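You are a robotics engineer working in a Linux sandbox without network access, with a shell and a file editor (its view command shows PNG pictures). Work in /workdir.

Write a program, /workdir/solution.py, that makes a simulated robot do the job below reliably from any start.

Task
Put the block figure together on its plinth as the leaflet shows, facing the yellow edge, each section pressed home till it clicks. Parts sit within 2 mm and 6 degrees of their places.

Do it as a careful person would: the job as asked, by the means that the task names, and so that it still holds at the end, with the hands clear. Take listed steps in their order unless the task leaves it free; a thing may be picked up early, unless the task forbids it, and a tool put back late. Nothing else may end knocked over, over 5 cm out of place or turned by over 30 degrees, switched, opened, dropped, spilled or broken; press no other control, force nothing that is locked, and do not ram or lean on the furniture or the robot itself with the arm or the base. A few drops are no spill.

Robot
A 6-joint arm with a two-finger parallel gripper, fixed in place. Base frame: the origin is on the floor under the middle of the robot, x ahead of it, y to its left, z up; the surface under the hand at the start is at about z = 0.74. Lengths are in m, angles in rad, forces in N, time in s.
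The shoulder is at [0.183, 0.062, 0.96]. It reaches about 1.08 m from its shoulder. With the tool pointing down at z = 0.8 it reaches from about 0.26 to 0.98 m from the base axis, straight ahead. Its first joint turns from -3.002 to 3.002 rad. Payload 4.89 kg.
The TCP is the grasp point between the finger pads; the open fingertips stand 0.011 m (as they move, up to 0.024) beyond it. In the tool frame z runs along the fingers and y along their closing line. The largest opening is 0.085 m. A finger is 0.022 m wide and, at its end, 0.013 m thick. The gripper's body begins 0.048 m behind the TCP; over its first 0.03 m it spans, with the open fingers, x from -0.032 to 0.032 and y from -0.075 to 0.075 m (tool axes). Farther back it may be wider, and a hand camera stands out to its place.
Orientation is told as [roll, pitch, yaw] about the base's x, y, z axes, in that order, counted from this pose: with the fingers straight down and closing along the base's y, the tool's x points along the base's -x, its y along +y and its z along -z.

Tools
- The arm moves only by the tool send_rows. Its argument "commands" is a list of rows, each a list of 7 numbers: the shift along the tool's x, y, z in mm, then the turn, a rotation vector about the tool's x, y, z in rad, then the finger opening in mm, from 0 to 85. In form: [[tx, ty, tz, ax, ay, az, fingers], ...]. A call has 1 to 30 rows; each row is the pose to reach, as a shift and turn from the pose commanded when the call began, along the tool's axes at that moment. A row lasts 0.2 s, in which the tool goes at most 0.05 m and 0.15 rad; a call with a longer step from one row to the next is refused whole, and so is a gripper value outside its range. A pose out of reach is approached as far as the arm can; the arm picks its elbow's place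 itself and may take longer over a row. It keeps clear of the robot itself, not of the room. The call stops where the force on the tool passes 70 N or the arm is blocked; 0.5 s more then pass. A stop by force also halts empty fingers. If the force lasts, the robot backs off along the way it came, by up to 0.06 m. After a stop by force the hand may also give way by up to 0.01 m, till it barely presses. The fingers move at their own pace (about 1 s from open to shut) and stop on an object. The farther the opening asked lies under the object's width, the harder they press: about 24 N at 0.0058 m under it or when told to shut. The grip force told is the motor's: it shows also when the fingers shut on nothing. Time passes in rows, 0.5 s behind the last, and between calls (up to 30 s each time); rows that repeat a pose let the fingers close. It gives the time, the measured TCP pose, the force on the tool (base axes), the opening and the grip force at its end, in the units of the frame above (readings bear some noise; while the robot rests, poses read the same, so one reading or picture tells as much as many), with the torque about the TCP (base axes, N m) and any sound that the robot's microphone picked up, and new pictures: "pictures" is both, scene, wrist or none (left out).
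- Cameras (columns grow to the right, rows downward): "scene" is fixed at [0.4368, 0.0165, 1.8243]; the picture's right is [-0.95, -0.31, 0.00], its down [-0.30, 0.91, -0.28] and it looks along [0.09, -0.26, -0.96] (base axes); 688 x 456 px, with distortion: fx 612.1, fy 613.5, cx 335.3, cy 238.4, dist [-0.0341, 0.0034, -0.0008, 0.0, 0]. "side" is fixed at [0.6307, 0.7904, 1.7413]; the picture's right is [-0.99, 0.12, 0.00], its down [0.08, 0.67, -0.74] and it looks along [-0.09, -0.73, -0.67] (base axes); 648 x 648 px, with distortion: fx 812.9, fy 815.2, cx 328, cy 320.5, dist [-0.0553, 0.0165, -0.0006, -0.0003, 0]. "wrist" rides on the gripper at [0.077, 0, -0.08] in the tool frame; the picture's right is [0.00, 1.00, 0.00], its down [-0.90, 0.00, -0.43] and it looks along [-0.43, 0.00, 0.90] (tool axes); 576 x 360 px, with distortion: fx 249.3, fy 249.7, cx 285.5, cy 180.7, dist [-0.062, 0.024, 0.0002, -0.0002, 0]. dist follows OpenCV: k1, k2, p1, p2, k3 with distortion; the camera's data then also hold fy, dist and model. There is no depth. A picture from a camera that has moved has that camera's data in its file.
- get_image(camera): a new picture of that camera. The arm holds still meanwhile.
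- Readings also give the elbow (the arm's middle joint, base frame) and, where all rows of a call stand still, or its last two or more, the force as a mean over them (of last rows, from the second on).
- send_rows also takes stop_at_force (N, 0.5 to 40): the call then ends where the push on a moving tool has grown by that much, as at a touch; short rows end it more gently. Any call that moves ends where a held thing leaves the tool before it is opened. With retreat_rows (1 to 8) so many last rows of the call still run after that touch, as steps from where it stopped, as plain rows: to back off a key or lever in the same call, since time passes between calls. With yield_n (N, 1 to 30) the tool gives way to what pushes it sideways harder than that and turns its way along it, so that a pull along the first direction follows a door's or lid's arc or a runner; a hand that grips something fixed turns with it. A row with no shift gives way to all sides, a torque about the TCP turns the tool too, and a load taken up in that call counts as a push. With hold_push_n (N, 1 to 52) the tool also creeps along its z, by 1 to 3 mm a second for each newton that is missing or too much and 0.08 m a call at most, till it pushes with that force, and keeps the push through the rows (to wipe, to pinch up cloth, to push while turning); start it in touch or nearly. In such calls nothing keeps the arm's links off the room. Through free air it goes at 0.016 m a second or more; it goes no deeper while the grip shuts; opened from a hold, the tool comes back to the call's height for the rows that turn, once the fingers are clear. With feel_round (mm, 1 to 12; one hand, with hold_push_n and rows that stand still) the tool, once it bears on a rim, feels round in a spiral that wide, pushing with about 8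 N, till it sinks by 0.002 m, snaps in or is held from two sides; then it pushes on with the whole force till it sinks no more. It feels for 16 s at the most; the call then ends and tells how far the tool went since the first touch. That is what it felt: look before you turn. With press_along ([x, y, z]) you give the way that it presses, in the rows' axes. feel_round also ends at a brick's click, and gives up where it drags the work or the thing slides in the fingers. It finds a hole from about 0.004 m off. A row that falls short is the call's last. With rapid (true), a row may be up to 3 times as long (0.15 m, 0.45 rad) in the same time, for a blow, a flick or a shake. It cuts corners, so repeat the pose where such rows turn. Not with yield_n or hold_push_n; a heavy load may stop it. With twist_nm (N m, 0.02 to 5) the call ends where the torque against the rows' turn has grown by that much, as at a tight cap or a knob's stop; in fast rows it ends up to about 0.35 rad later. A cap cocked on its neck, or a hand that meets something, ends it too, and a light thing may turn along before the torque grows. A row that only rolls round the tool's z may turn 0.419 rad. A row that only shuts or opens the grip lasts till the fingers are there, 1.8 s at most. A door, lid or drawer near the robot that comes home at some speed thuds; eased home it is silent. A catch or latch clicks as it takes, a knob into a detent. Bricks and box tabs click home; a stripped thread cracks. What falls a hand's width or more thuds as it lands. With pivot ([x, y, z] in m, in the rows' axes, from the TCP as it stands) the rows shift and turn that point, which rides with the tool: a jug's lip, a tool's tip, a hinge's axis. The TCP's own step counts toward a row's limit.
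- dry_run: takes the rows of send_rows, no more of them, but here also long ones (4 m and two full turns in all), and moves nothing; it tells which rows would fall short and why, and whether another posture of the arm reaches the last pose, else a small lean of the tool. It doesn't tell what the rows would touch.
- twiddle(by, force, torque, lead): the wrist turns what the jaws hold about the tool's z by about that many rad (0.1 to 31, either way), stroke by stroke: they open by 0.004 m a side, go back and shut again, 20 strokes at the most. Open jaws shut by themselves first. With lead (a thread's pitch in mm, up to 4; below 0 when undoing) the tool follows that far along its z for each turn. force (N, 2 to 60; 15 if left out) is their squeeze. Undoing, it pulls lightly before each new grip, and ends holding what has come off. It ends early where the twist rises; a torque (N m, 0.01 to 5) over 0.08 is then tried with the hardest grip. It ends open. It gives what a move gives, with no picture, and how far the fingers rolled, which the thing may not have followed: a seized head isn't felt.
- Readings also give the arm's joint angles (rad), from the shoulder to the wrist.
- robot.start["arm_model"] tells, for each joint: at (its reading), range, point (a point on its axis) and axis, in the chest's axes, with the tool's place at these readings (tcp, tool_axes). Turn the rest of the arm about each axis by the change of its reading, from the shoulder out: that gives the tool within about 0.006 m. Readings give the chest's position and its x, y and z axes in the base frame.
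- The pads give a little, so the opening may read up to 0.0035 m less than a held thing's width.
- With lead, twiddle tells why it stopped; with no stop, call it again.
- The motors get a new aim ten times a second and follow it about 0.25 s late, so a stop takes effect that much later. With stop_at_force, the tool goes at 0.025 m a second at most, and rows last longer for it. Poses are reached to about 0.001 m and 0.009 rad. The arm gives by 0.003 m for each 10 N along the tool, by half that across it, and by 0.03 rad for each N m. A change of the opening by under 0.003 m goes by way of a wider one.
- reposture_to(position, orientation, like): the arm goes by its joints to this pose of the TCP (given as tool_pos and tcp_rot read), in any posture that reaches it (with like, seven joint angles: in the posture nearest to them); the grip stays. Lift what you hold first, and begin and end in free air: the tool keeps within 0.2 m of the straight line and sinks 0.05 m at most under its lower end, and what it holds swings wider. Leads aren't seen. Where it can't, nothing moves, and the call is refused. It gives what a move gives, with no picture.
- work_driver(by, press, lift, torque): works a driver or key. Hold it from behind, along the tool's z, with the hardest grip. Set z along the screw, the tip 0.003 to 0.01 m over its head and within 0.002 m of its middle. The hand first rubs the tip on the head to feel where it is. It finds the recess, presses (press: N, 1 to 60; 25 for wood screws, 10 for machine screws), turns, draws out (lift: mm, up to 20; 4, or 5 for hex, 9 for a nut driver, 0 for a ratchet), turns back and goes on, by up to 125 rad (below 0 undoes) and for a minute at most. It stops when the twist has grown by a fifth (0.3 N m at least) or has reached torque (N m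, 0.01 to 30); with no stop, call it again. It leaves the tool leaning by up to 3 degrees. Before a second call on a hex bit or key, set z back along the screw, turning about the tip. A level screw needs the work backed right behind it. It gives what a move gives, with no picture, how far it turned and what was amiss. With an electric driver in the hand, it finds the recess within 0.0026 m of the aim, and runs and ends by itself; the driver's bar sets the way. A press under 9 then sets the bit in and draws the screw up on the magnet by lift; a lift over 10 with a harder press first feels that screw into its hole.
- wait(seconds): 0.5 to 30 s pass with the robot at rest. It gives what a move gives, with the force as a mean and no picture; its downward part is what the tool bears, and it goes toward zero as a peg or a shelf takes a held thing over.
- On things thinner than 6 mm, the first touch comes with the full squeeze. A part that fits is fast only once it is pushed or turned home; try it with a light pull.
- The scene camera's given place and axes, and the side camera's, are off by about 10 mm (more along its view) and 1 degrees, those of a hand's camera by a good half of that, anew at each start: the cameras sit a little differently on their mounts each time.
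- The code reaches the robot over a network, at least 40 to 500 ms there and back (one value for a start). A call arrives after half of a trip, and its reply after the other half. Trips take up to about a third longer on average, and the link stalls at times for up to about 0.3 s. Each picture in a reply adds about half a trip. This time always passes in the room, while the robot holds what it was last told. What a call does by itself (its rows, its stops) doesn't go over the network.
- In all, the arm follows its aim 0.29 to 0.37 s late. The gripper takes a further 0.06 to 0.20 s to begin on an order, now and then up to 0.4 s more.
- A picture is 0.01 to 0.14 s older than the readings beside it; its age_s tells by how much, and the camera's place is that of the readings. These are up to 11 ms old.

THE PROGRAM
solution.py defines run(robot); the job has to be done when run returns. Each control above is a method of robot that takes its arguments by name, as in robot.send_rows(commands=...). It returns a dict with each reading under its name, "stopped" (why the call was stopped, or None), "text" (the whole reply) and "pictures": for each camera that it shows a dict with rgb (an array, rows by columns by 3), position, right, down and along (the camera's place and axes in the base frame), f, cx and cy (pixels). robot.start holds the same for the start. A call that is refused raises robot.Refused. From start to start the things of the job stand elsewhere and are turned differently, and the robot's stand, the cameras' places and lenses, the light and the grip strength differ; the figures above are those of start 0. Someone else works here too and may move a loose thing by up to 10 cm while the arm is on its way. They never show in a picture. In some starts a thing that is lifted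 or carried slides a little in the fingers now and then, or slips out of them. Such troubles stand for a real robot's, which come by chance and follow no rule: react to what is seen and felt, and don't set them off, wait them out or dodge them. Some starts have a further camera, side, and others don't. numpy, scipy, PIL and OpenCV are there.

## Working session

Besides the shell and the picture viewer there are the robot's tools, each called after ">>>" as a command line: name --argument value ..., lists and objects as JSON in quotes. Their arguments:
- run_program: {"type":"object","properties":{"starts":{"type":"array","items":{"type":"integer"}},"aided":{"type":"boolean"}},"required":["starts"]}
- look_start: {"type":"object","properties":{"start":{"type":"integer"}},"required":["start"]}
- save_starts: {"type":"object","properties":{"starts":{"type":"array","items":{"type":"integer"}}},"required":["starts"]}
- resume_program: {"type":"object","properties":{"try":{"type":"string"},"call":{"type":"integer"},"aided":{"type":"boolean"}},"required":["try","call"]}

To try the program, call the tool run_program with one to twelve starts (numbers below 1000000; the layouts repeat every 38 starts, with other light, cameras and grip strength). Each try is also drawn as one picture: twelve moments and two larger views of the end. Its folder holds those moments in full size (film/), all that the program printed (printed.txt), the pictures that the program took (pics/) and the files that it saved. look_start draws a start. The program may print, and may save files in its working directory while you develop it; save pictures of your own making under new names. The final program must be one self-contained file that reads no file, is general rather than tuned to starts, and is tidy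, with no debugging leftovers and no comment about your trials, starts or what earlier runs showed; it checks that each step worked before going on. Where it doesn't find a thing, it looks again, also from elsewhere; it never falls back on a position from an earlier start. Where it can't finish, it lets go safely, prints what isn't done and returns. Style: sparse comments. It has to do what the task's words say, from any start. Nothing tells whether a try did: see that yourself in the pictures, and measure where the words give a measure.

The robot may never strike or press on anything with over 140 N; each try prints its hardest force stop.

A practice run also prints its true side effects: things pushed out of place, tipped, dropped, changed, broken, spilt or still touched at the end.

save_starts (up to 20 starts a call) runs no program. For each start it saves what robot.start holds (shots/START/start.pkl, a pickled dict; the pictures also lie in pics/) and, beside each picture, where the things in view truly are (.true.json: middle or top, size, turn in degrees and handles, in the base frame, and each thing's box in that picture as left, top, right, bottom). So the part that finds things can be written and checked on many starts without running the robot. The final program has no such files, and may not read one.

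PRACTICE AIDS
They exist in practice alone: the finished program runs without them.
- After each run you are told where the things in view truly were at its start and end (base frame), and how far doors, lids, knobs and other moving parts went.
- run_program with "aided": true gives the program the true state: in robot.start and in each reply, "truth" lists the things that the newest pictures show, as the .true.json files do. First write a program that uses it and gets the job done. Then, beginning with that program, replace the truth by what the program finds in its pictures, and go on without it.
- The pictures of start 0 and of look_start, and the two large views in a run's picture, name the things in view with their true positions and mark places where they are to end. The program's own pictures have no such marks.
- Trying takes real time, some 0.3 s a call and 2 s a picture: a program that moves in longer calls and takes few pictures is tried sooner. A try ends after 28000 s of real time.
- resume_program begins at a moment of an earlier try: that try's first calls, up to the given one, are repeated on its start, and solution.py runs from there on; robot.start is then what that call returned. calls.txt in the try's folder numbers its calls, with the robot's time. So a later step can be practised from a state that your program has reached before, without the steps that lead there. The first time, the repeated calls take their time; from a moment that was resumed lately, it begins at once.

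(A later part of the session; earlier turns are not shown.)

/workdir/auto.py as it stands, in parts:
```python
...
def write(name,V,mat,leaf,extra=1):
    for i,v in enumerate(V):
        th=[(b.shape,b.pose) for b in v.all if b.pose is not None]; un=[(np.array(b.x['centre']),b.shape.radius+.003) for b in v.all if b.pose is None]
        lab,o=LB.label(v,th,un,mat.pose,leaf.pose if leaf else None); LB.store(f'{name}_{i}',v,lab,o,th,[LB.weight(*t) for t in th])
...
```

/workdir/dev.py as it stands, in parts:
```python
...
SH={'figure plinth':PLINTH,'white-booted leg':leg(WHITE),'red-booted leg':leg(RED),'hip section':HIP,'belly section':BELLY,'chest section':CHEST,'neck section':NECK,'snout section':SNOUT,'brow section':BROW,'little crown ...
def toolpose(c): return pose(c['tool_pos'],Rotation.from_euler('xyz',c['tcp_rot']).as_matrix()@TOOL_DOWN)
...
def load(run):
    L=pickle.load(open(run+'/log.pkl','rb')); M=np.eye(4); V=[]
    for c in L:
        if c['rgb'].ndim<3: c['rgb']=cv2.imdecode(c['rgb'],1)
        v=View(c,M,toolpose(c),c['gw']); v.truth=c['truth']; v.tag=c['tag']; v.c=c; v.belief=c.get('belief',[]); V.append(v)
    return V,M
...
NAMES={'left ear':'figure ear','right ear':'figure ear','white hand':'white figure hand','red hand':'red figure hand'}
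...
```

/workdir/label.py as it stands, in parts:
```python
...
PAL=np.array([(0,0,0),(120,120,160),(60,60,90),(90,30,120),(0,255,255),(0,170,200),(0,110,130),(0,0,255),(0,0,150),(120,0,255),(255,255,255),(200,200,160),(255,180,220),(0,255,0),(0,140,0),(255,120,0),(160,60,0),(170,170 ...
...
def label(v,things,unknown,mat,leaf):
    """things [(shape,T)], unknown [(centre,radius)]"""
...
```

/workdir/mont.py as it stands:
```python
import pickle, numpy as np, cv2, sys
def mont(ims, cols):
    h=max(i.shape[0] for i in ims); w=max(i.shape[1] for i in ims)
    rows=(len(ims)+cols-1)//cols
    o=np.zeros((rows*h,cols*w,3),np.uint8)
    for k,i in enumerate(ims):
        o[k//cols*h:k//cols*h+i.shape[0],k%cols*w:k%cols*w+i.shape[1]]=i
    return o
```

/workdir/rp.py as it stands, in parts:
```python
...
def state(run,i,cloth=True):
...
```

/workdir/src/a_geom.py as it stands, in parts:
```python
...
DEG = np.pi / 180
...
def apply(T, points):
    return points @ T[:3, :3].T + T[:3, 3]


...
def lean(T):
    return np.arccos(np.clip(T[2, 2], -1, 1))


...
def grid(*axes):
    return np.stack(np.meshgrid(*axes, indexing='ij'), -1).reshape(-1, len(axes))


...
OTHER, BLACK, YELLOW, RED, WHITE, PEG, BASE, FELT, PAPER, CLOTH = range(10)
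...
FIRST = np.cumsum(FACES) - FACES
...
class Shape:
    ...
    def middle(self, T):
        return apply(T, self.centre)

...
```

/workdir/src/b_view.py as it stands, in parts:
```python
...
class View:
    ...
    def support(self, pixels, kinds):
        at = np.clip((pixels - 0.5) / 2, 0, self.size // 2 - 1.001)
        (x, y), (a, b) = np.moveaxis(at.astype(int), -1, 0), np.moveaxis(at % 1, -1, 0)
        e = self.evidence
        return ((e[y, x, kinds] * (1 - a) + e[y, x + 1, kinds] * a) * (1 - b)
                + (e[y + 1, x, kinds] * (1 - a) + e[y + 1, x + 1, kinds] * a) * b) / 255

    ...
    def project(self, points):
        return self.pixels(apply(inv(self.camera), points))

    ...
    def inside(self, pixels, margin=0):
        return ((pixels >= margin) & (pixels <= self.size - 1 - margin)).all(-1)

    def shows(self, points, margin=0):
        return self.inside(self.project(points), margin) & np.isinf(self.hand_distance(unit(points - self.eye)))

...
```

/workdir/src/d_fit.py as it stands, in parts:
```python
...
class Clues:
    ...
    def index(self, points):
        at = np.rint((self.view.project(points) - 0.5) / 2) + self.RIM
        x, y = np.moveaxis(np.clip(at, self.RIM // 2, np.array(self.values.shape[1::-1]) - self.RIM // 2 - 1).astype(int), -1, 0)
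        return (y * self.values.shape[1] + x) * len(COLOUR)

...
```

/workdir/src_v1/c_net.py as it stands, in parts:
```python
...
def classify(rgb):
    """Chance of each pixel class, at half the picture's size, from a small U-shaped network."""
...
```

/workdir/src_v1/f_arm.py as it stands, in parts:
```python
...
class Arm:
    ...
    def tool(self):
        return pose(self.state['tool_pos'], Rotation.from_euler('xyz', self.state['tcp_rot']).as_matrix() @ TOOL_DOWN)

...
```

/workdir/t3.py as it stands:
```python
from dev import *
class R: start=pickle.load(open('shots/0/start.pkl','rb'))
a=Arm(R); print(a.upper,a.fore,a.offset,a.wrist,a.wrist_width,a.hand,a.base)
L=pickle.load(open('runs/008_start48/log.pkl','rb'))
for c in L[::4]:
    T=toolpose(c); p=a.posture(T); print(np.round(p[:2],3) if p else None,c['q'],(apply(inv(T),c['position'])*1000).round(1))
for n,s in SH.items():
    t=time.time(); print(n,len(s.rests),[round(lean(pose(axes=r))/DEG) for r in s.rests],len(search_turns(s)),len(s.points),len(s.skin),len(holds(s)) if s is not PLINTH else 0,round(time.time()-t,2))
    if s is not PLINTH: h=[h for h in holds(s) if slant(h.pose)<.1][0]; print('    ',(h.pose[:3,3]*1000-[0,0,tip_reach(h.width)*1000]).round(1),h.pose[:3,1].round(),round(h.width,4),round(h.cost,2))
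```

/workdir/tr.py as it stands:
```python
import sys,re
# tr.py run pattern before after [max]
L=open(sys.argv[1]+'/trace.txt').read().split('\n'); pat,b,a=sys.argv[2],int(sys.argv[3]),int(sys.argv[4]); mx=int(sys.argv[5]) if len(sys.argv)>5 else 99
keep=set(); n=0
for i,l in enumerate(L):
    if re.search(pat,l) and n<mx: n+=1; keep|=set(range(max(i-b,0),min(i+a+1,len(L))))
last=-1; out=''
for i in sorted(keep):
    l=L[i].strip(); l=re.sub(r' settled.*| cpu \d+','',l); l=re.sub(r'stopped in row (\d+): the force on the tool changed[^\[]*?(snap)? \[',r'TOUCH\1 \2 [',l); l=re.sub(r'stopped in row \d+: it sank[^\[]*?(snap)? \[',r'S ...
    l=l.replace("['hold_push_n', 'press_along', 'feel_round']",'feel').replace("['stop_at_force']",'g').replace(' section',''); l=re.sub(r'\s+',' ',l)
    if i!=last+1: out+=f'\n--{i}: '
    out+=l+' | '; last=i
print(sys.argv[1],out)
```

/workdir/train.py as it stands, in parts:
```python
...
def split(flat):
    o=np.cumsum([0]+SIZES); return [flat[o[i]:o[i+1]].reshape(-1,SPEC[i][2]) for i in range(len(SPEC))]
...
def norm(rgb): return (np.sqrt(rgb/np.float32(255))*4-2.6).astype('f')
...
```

View /workdir/v/a.png

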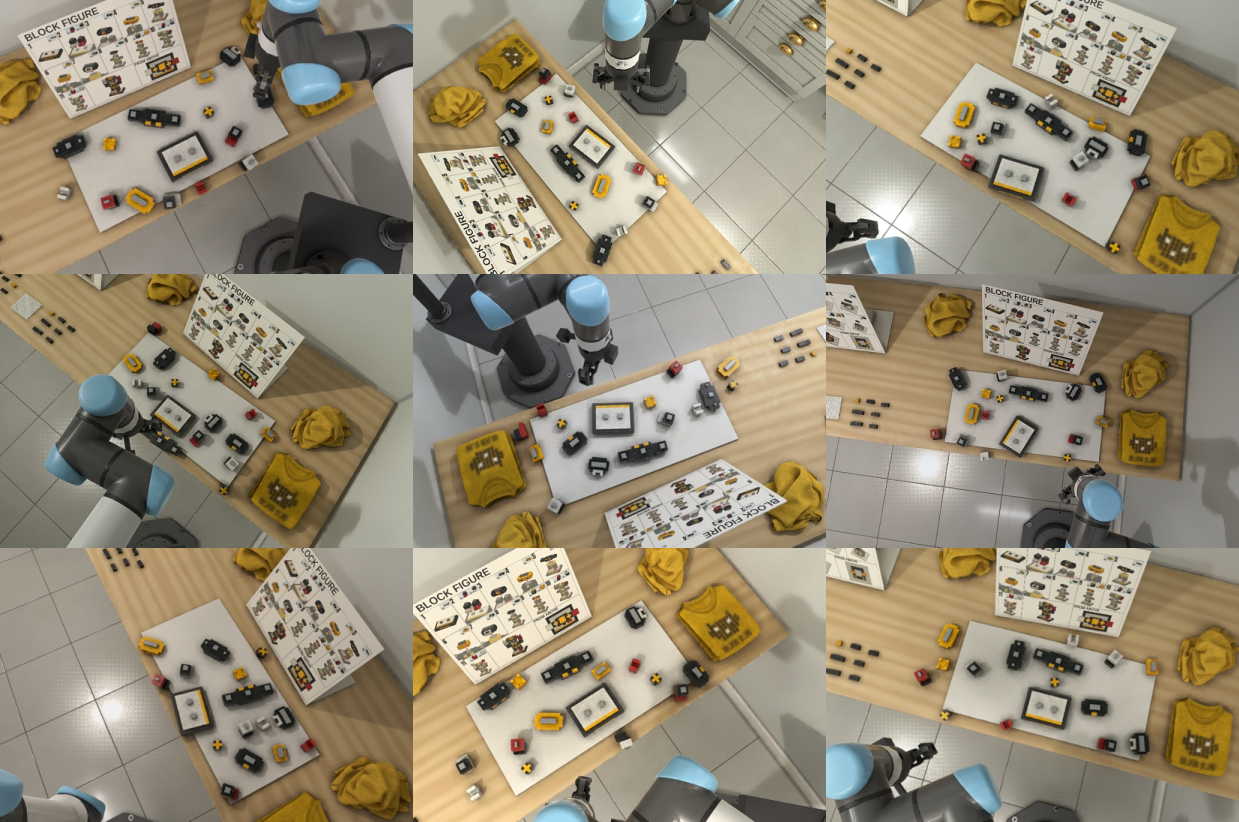

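```bash
cd /workdir; export OPENBLAS_NUM_THREADS=1; cat > t2.py <<'E'
from rp import *
def heights(sc,views):
    xs,ys,zs=np.arange(-0.56,0.56,0.005),np.arange(-0.2,0.36,0.005),np.arange(0.005,0.11,0.005)
    cells=apply(sc.mat.pose,grid(xs,ys,zs)); shape=(len(xs),len(ys),len(zs))
    total=np.zeros(len(cells),np.float32); squares=total.copy(); count=total.copy(); against=total.copy()
    for view in views:
        grey=np.log(view.rgb.mean(-1,dtype=np.float32)+8); fine=cv2.GaussianBlur(grey,None,1.2)-cv2.GaussianBlur(grey,None,5)
        fine/=np.sqrt(cv2.GaussianBlur(fine**2,None,8))+0.01
        k=np.flatnonzero(view.inside(view.project(cells))); k=k[view.shows(cells[k])]; px=view.project(cells[k])
        cl=view.support(px,FIRST[CLOTH])>.5; against[k[~cl]]+=1; k,px=k[cl],px[cl]
        v=fine[tuple(np.rint(px).astype(int).T[::-1])]; total[k]+=v; squares[k]+=v*v; count[k]+=1
    hull=((count>=2)&(against<=count//6)).reshape(shape)
    pair=((total**2-squares)/np.maximum(count*(count-1),2)).reshape(shape)*hull
    score=ndimage.gaussian_filter(pair,(3,3,.7))
    top=np.where(hull.any(-1),zs[score.argmax(-1)],0); old=(hull*zs).max(-1)
    return old,np.minimum(top,old),count.reshape(shape)[...,4]
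ims=[]
for run in ('014_start87','014_start93','014_start79','014_start86'):
    b,V,P=state('runs/'+run,14,False); t=time.time(); o,n,c=heights(b.scene,V[:11]); print(time.time()-t,np.percentile(n[n>0],[10,50,90,99]))
    ims.append(np.hstack([cv2.applyColorMap((a.T[::-1]*2000).clip(0,255).astype(np.uint8),cv2.COLORMAP_TURBO) for a in (o,n,c*.015)]))
cv2.imwrite('v/a.png',cv2.resize(np.vstack(ims),None,fx=1.8,fy=1.8,interpolation=0))
E
python3 t2.py
```

```text
9.225295305252075 [0.015 0.035 0.075 0.105]
7.898416519165039 [0.01  0.035 0.06  0.1  ]
7.341537714004517 [0.01  0.035 0.065 0.105]
7.342852592468262 [0.015 0.035 0.065 0.085]
```

View /workdir/v/a.png

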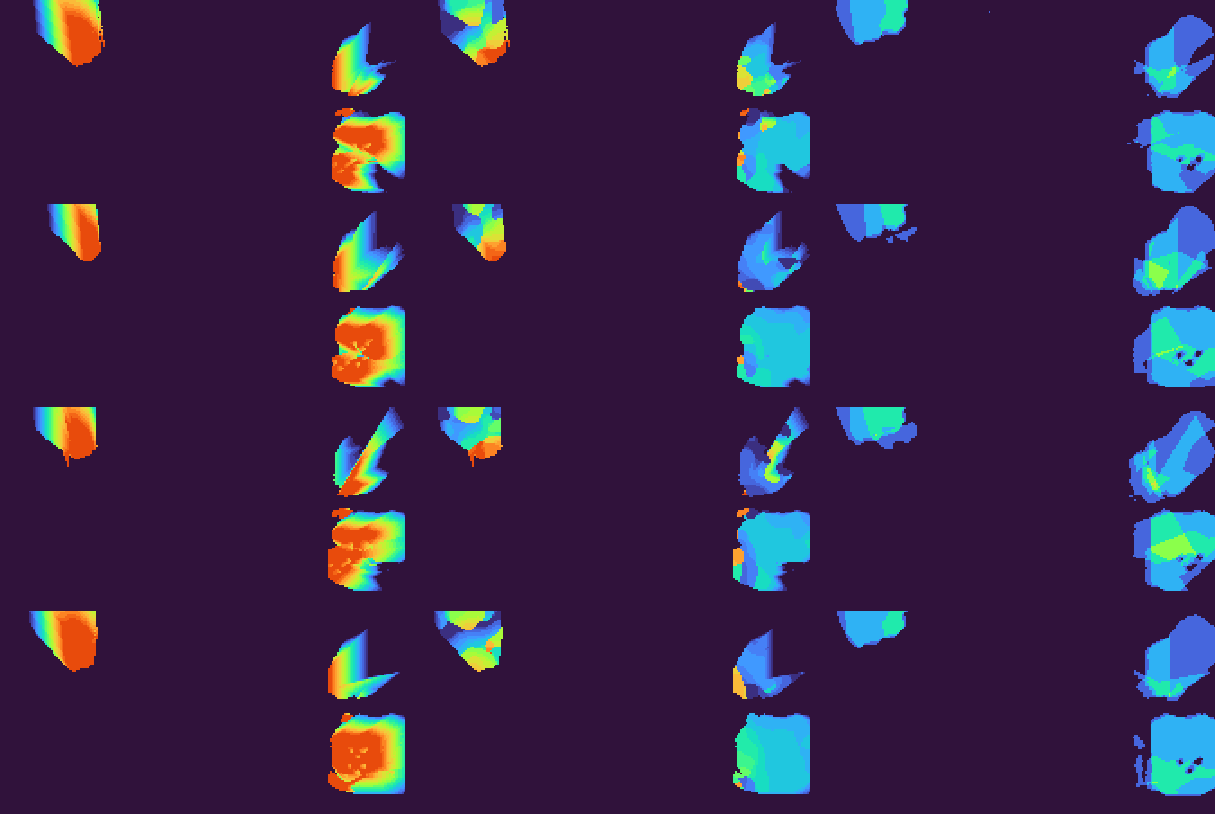

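```bash
cd /workdir; export OPENBLAS_NUM_THREADS=1; python3 - <<'E'
s=open('t2.py').read()
s=s[:s.index('ims=[]')].replace("np.arange(-0.56,0.56,0.005),np.arange(-0.2,0.36,0.005)","np.arange(0.2,0.64,0.004),np.arange(-0.2,0.4,0.004)").replace("against<=count//6","against<=count//2")+'''
ims=[]
b,V,P=state('runs/014_start93',14,False); o,n,c=heights(b.scene,V[:8]+V[24:34]); print(np.percentile(n[n>0],[10,50,90,99]))
print((n[::5,::-5].T*1000).astype(int))
'''
open('t3.py','w').write(s)
E
python3 -c "
import numpy as np; np.set_printoptions(linewidth=200); exec(open('t3.py').read())"
```

```text
[0.005 0.03  0.055 0.105]
[[  0   0   0   0   0   0   0   0   0   0   0   0   0   0   0   0   0   0   0   0   0   0]
 [  0   0   0   0   0   0   0   0   0   0   0   0   0   0   0   0   0   0   0   0   0   0]
 [  0   0   0   0   0   0   0   0   0   0   0   0   0   0   0   0   0   0  10   0   0   0]
 [  0   0   0   0   0   0   0   0   0   0   0   0   0   0   5  15  34  25  15   5   0   0]
 [  0   0   0   0   0   0   0   0   0   0   0   0   0  15  15  15  45  40  15   5   0   0]
 [  0   0   0   0   0   0   0   0   0   0   0   0   5   5  75  10  60  45   5   5   0   0]
 [  0   0   0   0   0   0   0   0   0   0  10   5  15   5  85  80  65  20  20   5   0  20]
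 [  0   0   0   0   0   0   0   0   0   0  20  20  20 105  10   5   5   5  49  40  25  15]
 [  0   0   0   0   0   0   0   0   0  25  25  25 105  25  10  15  15  15  20  10   5  15]
 [  0   0   0   0   0   0   0  80  95  25  25  65  49  25   5  30  20  34  25  15   5  20]
 [  0   0   0   0   0   0   0 105 105  20  25  30  55  80  80  10  49  34   5   5   5   5]
 [  0   0   0   0   0   0 105   0  80  20  20  25  60  55  30  20   5   5  20  10   5   0]
 [  0   0   0   0   0   0 105   0  95 105  15  25  25  55  34  20   5   5  10   0   0   0]
 [  0   0   0   0   0   0   0   0  95  60  15  10  20  15   5   0   0   0   0   0   0   0]
 [  0   0   0   0   0   0   0   0   0   0   0  10   0   0   0   0   0   0   0   0   0   0]
 [  0   0   0   0   0   0   0   0   0   0   0   0   0   0   0   0   0   0   0   0   0   0]
 [  0   0   0   0   0   0   0   0   0   0  34  30   0   0   0   0   0   0   0   0   0   0]
 [  0   0   0   0   0   0   0   0   0  30  30  30  60  30  34  30  30  30  25  10   0   0]
 [  0   0   0   0   0   0   0   0   0  34  30  34  34  30  30  30  30  30  30  25   5   0]
 [  0   0   0   0   0   0   0   0   0  34  34  34  34  34  34  34  30  30  34  25   5   0]
 [  0   0   0   0   0   0   0   0  60  34  34  34  34  34  34  34  34  34  34  25   5   0]
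 [  0   0   0   0   0   0   0   0  65  34  34  34  34  34  34  34  34  34  34  25   5   0]
 [  0   0   0   0   0   0   0   0   0  34  30  34  34  34  34  34  34  34  34  25  10   0]
 [  0   0   0   0   0   0   0   0   0  15  25  34  34  34  34  34  34  34  34  30  10   0]
 [  0   0   0   0   0   0   0   0   0  20  25  34  34  34  34  34  34  34  30  25   5   0]
 [  0   0   0   0   0   0   0   0  45  20  20  40  40  34  34  34  34  30  25  25   5   0]
 [  0   0   0   0   0   0   0   0   0  15  20  40  40  34  34  34  20  30  20   5   0   0]
 [  0   0   0   0   0   0   0   0   0   0   0  40  40  34  34   5   0   0   5   0   0   0]
 [  0   0   0   0   0   0   0   0   0   0   0   0   0   0   0   0   0   0   0   0   0   0]
 [  0   0   0   0   0   0   0   0   0   0   0   0   0   0   0   0   0   0   0   0   0   0]
 [  0   0   0   0   0   0   0   0   0   0   0   0   0   0   0   0   0   0   0   0   0   0]]
```

```bash
cd /workdir; export OPENBLAS_NUM_THREADS=1; cat l0.log; cat > t2.py <<'E'
from dev import *
for run in sorted(glob.glob('runs/01[1-4]_*')):
    if not os.path.exists(run+'/log.pkl'): continue
    L=pickle.load(open(run+'/log.pkl','rb')); out=[]; n=0; last=None
    for i,c in enumerate(L):
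        if c.get('held') and c['truth'] and c['gw']>.008 and c['tag']!='x':
            nm=NAMES.get(c['held'],c['held']); tool=toolpose(c); T=tool@c['grasp']; s=SH[nm]
            xs=[x for x in c['truth'] if x['name']==nm]
            if not xs: continue
            x=min(xs,key=lambda x:np.linalg.norm(x['centre']-s.middle(T))); d=(x['centre']-s.middle(T))@tool[:3,:3]*1000; n+=1
            dt=x['tilt']-lean(T)/DEG
            if np.linalg.norm(d)>2.8 or abs(dt)>2.5: out.append(f"{i}:{nm[:7]}{d.round().astype(int).tolist()}t{dt:.0f}")
    print(run[5:],n,' '.join(out))
E
python3 t2.py
```

```text
014_start79 210 dM [-0.1 -0.5  0.2] [-0.08 -0.   -0.01] off [-1.1  0.  -0. ] [ 0.  -0.1 -0.1] [] 185
011_start1 23 22:red-boo[0, 0, 4]t-0 50:brow se[2, 0, 6]t1 78:white f[-1, 0, 1]t4 79:white f[15, 0, -13]t7 80:white f[15, 0, -13]t7 81:white f[15, 0, -13]t8 82:white f[15, 0, -14]t8 83:white f[15, 0, -13]t8
011_start2 36 13:white-b[0, 0, 3]t1 26:hip sec[-2, 0, 6]t1 59:figure [0, 0, 0]t4 68:white-s[-2, 0, 1]t3 69:white-s[-1, 0, 2]t-3 70:white-s[-1, 0, 1]t-3
011_start7 42 48:chest s[1, 0, 4]t-0 58:chest s[1, -1, 7]t1 59:chest s[1, 0, 7]t1 60:chest s[1, 0, 7]t1
011_start9 41 
012_start12 15 20:white-b[3, -1, 7]t-1
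012_start13 16 
012_start16 17 
012_start19 17 
013_start20 22 
013_start22 16 
013_start23 16 14:white-s[1, 1, 4]t-2 23:little [1, 0, 5]t0
013_start24 16 10:hip sec[2, 0, 2]t1
013_start28 21 
013_start30 17 
013_start31 18 
013_start34 19 6:red fig[3, -1, 5]t0 15:snout s[2, 0, 4]t0 21:little [4, 0, 2]t-0
014_start76 26 66:figure [-2, -1, -3]t18 81:white-s[-4, 0, 7]t4 82:white-s[-4, 1, 7]t1 83:white-s[-4, 0, 7]t1
014_start79 57 113:white-s[5, 0, -11]t3 140:white f[12, 1, -21]t20 141:white f[12, 0, -21]t21 142:white f[11, 1, -21]t21 143:white f[11, 0, -21]t21 144:white f[11, 0, -21]t20 145:white f[11, 0, -20]t19
014_start82 24 66:white-s[9, 0, -22]t-23 97:white f[4, 1, -10]t24
014_start84 25 51:brow se[1, 0, 6]t-0 64:little [0, 0, 0]t4 84:white f[0, 0, 0]t3 89:white f[-2, 0, 3]t-0 90:white f[-2, 0, 3]t-0 91:white f[-2, 0, 3]t1
014_start86 40 39:neck se[-2, 0, 3]t2 51:figure [1, 0, 3]t1 75:white-s[1, 0, 1]t3 97:white f[-3, 0, -2]t4 98:white f[-10, 0, -10]t36 99:white f[16, 0, -31]t4 100:white f[14, 0, -39]t16 101:white f[14, 0, -40]t16 102:white f[14, 0, -40]t16 103:white f[15, 0, -40]t16 104:white f[14, 0, -40]t16 105:white f[21, 0, -35]t14 112:white f[-13, -1, -7]t38 113:white f[13, 0, -26]t5 114:white f[14, 0, -39]t20 115:white f[13, 0, -40]t20 116:white f[13, 0, -39]t20 117:white f[14, 0, -39]t20 118:white f[14, 0, -39]t20 119:white f[24, 0, -44]t8 128:white f[-2, 0, 1]t4 129:white f[-1, 1, 2]t3
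014_start87 13 
014_start91 32 59:figure [0, 0, -6]t22 90:red-sle[6, 0, -7]t-4 91:red-sle[4, 0, -6]t5 105:red fig[-5, 0, 4]t-0
014_start93 2 
```

```bash
cd /workdir; export OPENBLAS_NUM_THREADS=1; cat runs/014_start86/printed.txt runs/014_start79/printed.txt; python3 tr.py runs/014_start86 'add white hand' 0 110 1
```

```text
Trying again with the white-sleeved arm: the carry was cut short.
Trying again with the white hand: the figure was not found.
Trying again with the white hand: the figure was not found.
Trying again with the white hand: the white hand is not where it was.
The snout section is not in its seat.
Trying again with the snout section: the figure was not found.
Trying again with the snout section: the figure was not found.
Stopped: the snout section could not be found
Not fitted: snout section
t 1645.1 cpu 414 pics 216
Trying again with the hip section: the hip section is not where it was.
Trying again with the chest section: the figure was not found.
Trying again with the chest section: the figure was not found.
Trying again with the chest section: the figure was not found.
Trying again with the white hand: the white hand has moved.
The white hand is not in its seat.
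Stopped: the white hand could not be found
Not fitted: white hand
t 1945.6 cpu 511 pics 238
runs/014_start86 
--538: > add white hand t 811.1 | > pick white hand t 811.1 | > inspect white hand t 811.1 | pic 91 | seek white hand [0.54 0.33] free !!err [-2.3 5. 6.4] yaw -2.0 tilt 14.3/17 | pic 92 | seek white hand [0.57 0.13] free !!err [-1. 2.4 2.1] yaw 0.5 tilt 12.1/17 | pic 93 | seek white hand [0.58 0.14] free err [-0.3 2.4 1.2] yaw 0.3 tilt 13.7/17 | pic 94 | seek white hand [0.58 0.13] free err [-0.3 2.1 0.6] yaw 0.5 tilt 14.7/17 | > choose_hold white hand t 837.0 | hold [ 0. 0. 31.] [ 0. 0. -1.] cam [-1. 0. 0.] w 24 open 38 slant 15 cost 0.81 | pic 95 | judge [0.64 0.73] | judge [0.58 0.7 ] | align [-0. 0.4 -0.2] 0.007 t 847.4 | rows 13 g t 850.8 None [0.0, -0.5, 0.9] w 0.0377 | > install white hand t 853.9 | > gauge t 860.0 | pic 96 | judge [0.41 0.68] | judge [0.42 0.71] | grasp [ 4.4 0. 34.3] !!err [-1.6 2.4 -2.3] yaw 0.5 tilt 3.3/1 | > track_figure t 861.0 | judge [0.57 0.12] | True err [-1.2 0.7 0.7] yaw -1.2 tilt 0.4/1 | align [ 0.3 0.7 -0.7] 0.006 t 867.4 | rows 8 g t 869.6 TOUCH7 [-0.6, 0.9, 0.7] w 0.0243 | rows 5 feel t 886.9 None [-0.5, 0.8, 8.5] w 0.0243 [-0.0017, 0.0016, -0.0002] | > gauge t 890.6 | pic 97 | judge [0.35 0.71] | judge [0.52 0.67] | grasp [19. -0. 40.2] !!err [ -5.7 7.4 -11.4] yaw 0.3 tilt 30.5/5 | > track_figure t 891.6 | judge [0.45 0.15] | True err [-0.9 2.4 0.7] yaw 0.9 tilt 0.4/1 | > gauge t 896.1 | pic 98 | judge [0.22 0.67] | judge [0.47 0.75] | grasp [-14.2 -0. 63.3] !!err [ 19.1 -24. -16.1] yaw -0.2 tilt 31.8/36 | > track_figure t 897.1 | judge [0.55 0.24] | True !!err [-2.1 3.1 0.7] yaw 1.2 tilt 0.4/1 | > gauge t 901.9 | pic 99 | judge [0.37 0.75] | judge [0.44 0.77] | grasp [-9.8 -0. 71.3] !!err [ 10.4 -13.4 -38.5] yaw -0.1 tilt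 11.2/4 | > track_figure t 902.8 | judge [0.34 0.16] | False !!err [-2.1 3.1 0.7] yaw 1.2 tilt 0.4/1 | > find_figure t 902.8 | pic 100 | pic 101 | > track_figure t 915.0 | judge [0.37 0.65] | False !!err [-2.1 3.1 0.7] yaw 1.2 tilt 0.4/1 | seek figure [0. 0.] flat !!err [-2.1 3.1 0.7] yaw 1.2 tilt 0.4/1 | pic 102 | > track_figure t 925.6 | judge [0.37 1.14] | False !!err [-2.1 3.1 0.7] yaw 1.2 tilt 0.4/1 | seek figure [0. 0.] flat !!err [-2.1 3.1 0.7] yaw 1.2 tilt 0.4/1 | pic 103 | > track_figure t 940.6 | judge [0.36 1.59] | False !!err [-2.1 3.1 0.7] yaw 1.2 tilt 0.4/1 | seek figure [0. 0.] flat !!err [-2.1 3.1 0.7] yaw 1.2 tilt 0.4/1 | TROUBLE the figure was not found | TROUBLE the figure was not found | > recover t 940.6 | > set_down t 940.6 | > gauge t 940.6 | pic 104 | judge [0.51 0.76] | judge [0.46 0.77] | grasp [-14.6 -0. 69.1] !!err [-12.6 -29.7 -27.2] yaw -0.3 tilt 8.8/24 | > gauge t 962.2 | pic 105 | judge [0.41 0.76] | judge [0.44 0.77] | grasp [-20. -0. 86.4] !!err [ 38.7 0.2 -44.7] yaw -0.2 tilt 1.8/14 | rows 9 g t 967.4 None [-0.9, -0.4, 0.1] w 0.0243 | > let_go t 967.4 | > pick white hand t 970.5 | > inspect white hand t 970.5 | pic 106 | agreement -0.31 ['white hand'] | seek white hand [0.48 0.08] free !!err [0. 3.8 5.7] yaw 0.5 tilt 1.7/0 | pic 107 | seek white hand [0.5 0.07] free !!err [ 0.9 1.7 -1.6] yaw -3.4 tilt 6.1/0 | pic 108 | seek white hand [0.5 0.06] free !!err [ 1.2 1.3 -1.9] yaw -3.0 tilt 7.0/0 | pic 109 | seek white hand [0.54 0.17] free err [0.1 1.1 1.4] yaw 1.0 tilt 2.3/0 | > choose_hold white hand t 992.6 | hold [ 0. 0. 28.] [ 0. 0. -1.] cam [1. 0. 0.] w 24 open 38 slant 2 cost 0.61 | pic 110 | judge [0.62 0.74] | judge [0.62 0.72] | align [ 0.1 -0.7 0.9] 0.005 t 1000.7 | rows 13 g t 1004.1 None [0.0, 0.3, -0.9] w 0.0379 | > install white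 hand t 1007.0 | > gauge t 1012.5 | pic 111 | judge [0.28 0.65] | judge [0.43 0.65] | grasp [21.5 0. 32.7] !!err [-8.1 9.8 -7.4] yaw 0.1 tilt 36.7/2 | 
```

```bash
cd /workdir; export OPENBLAS_NUM_THREADS=1; cat > zc.py <<'E'
# zc.py name run:idx ... : zoomed crop round a thing with the net's classes
from dev import *
import label
ims=[]; cache={}; nm=sys.argv[1]
for a in sys.argv[2:]:
    run,i=a.split(':'); run='runs/'+run
    if run not in cache: cache={run:load(run)}
    V,M=cache[run]; v=V[int(i)]; M[:]=v.c['mount']; x=[x for x in v.truth if x['name'].startswith(nm)][0]
    c=v.project(np.array(x['centre'])); r=int(SH[x['name']].radius/np.linalg.norm(x['centre']-v.eye)*v.focal[0]*1.5); x0,y0=(c-r).astype(int)+200
    net=cv2.resize(label.PAL[classify(v.rgb).argmax(-1)],None,fx=2,fy=2,interpolation=0)
    ims.append(np.hstack([cv2.resize(cv2.copyMakeBorder(im,200,200,200,200,0)[y0:y0+2*r,x0:x0+2*r],(300,300),interpolation=k) for im,k in ((v.rgb[...,::-1],cv2.INTER_CUBIC),(net,0))]))
cv2.imwrite('v/a.png',mont(ims,2))
E
python3 zc.py 'white fig' 014_start86:91 014_start86:93 014_start86:95 014_start86:96 014_start86:111 014_start79:139 014_start82:96 014_start84:89
```

```text
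(no output)
```

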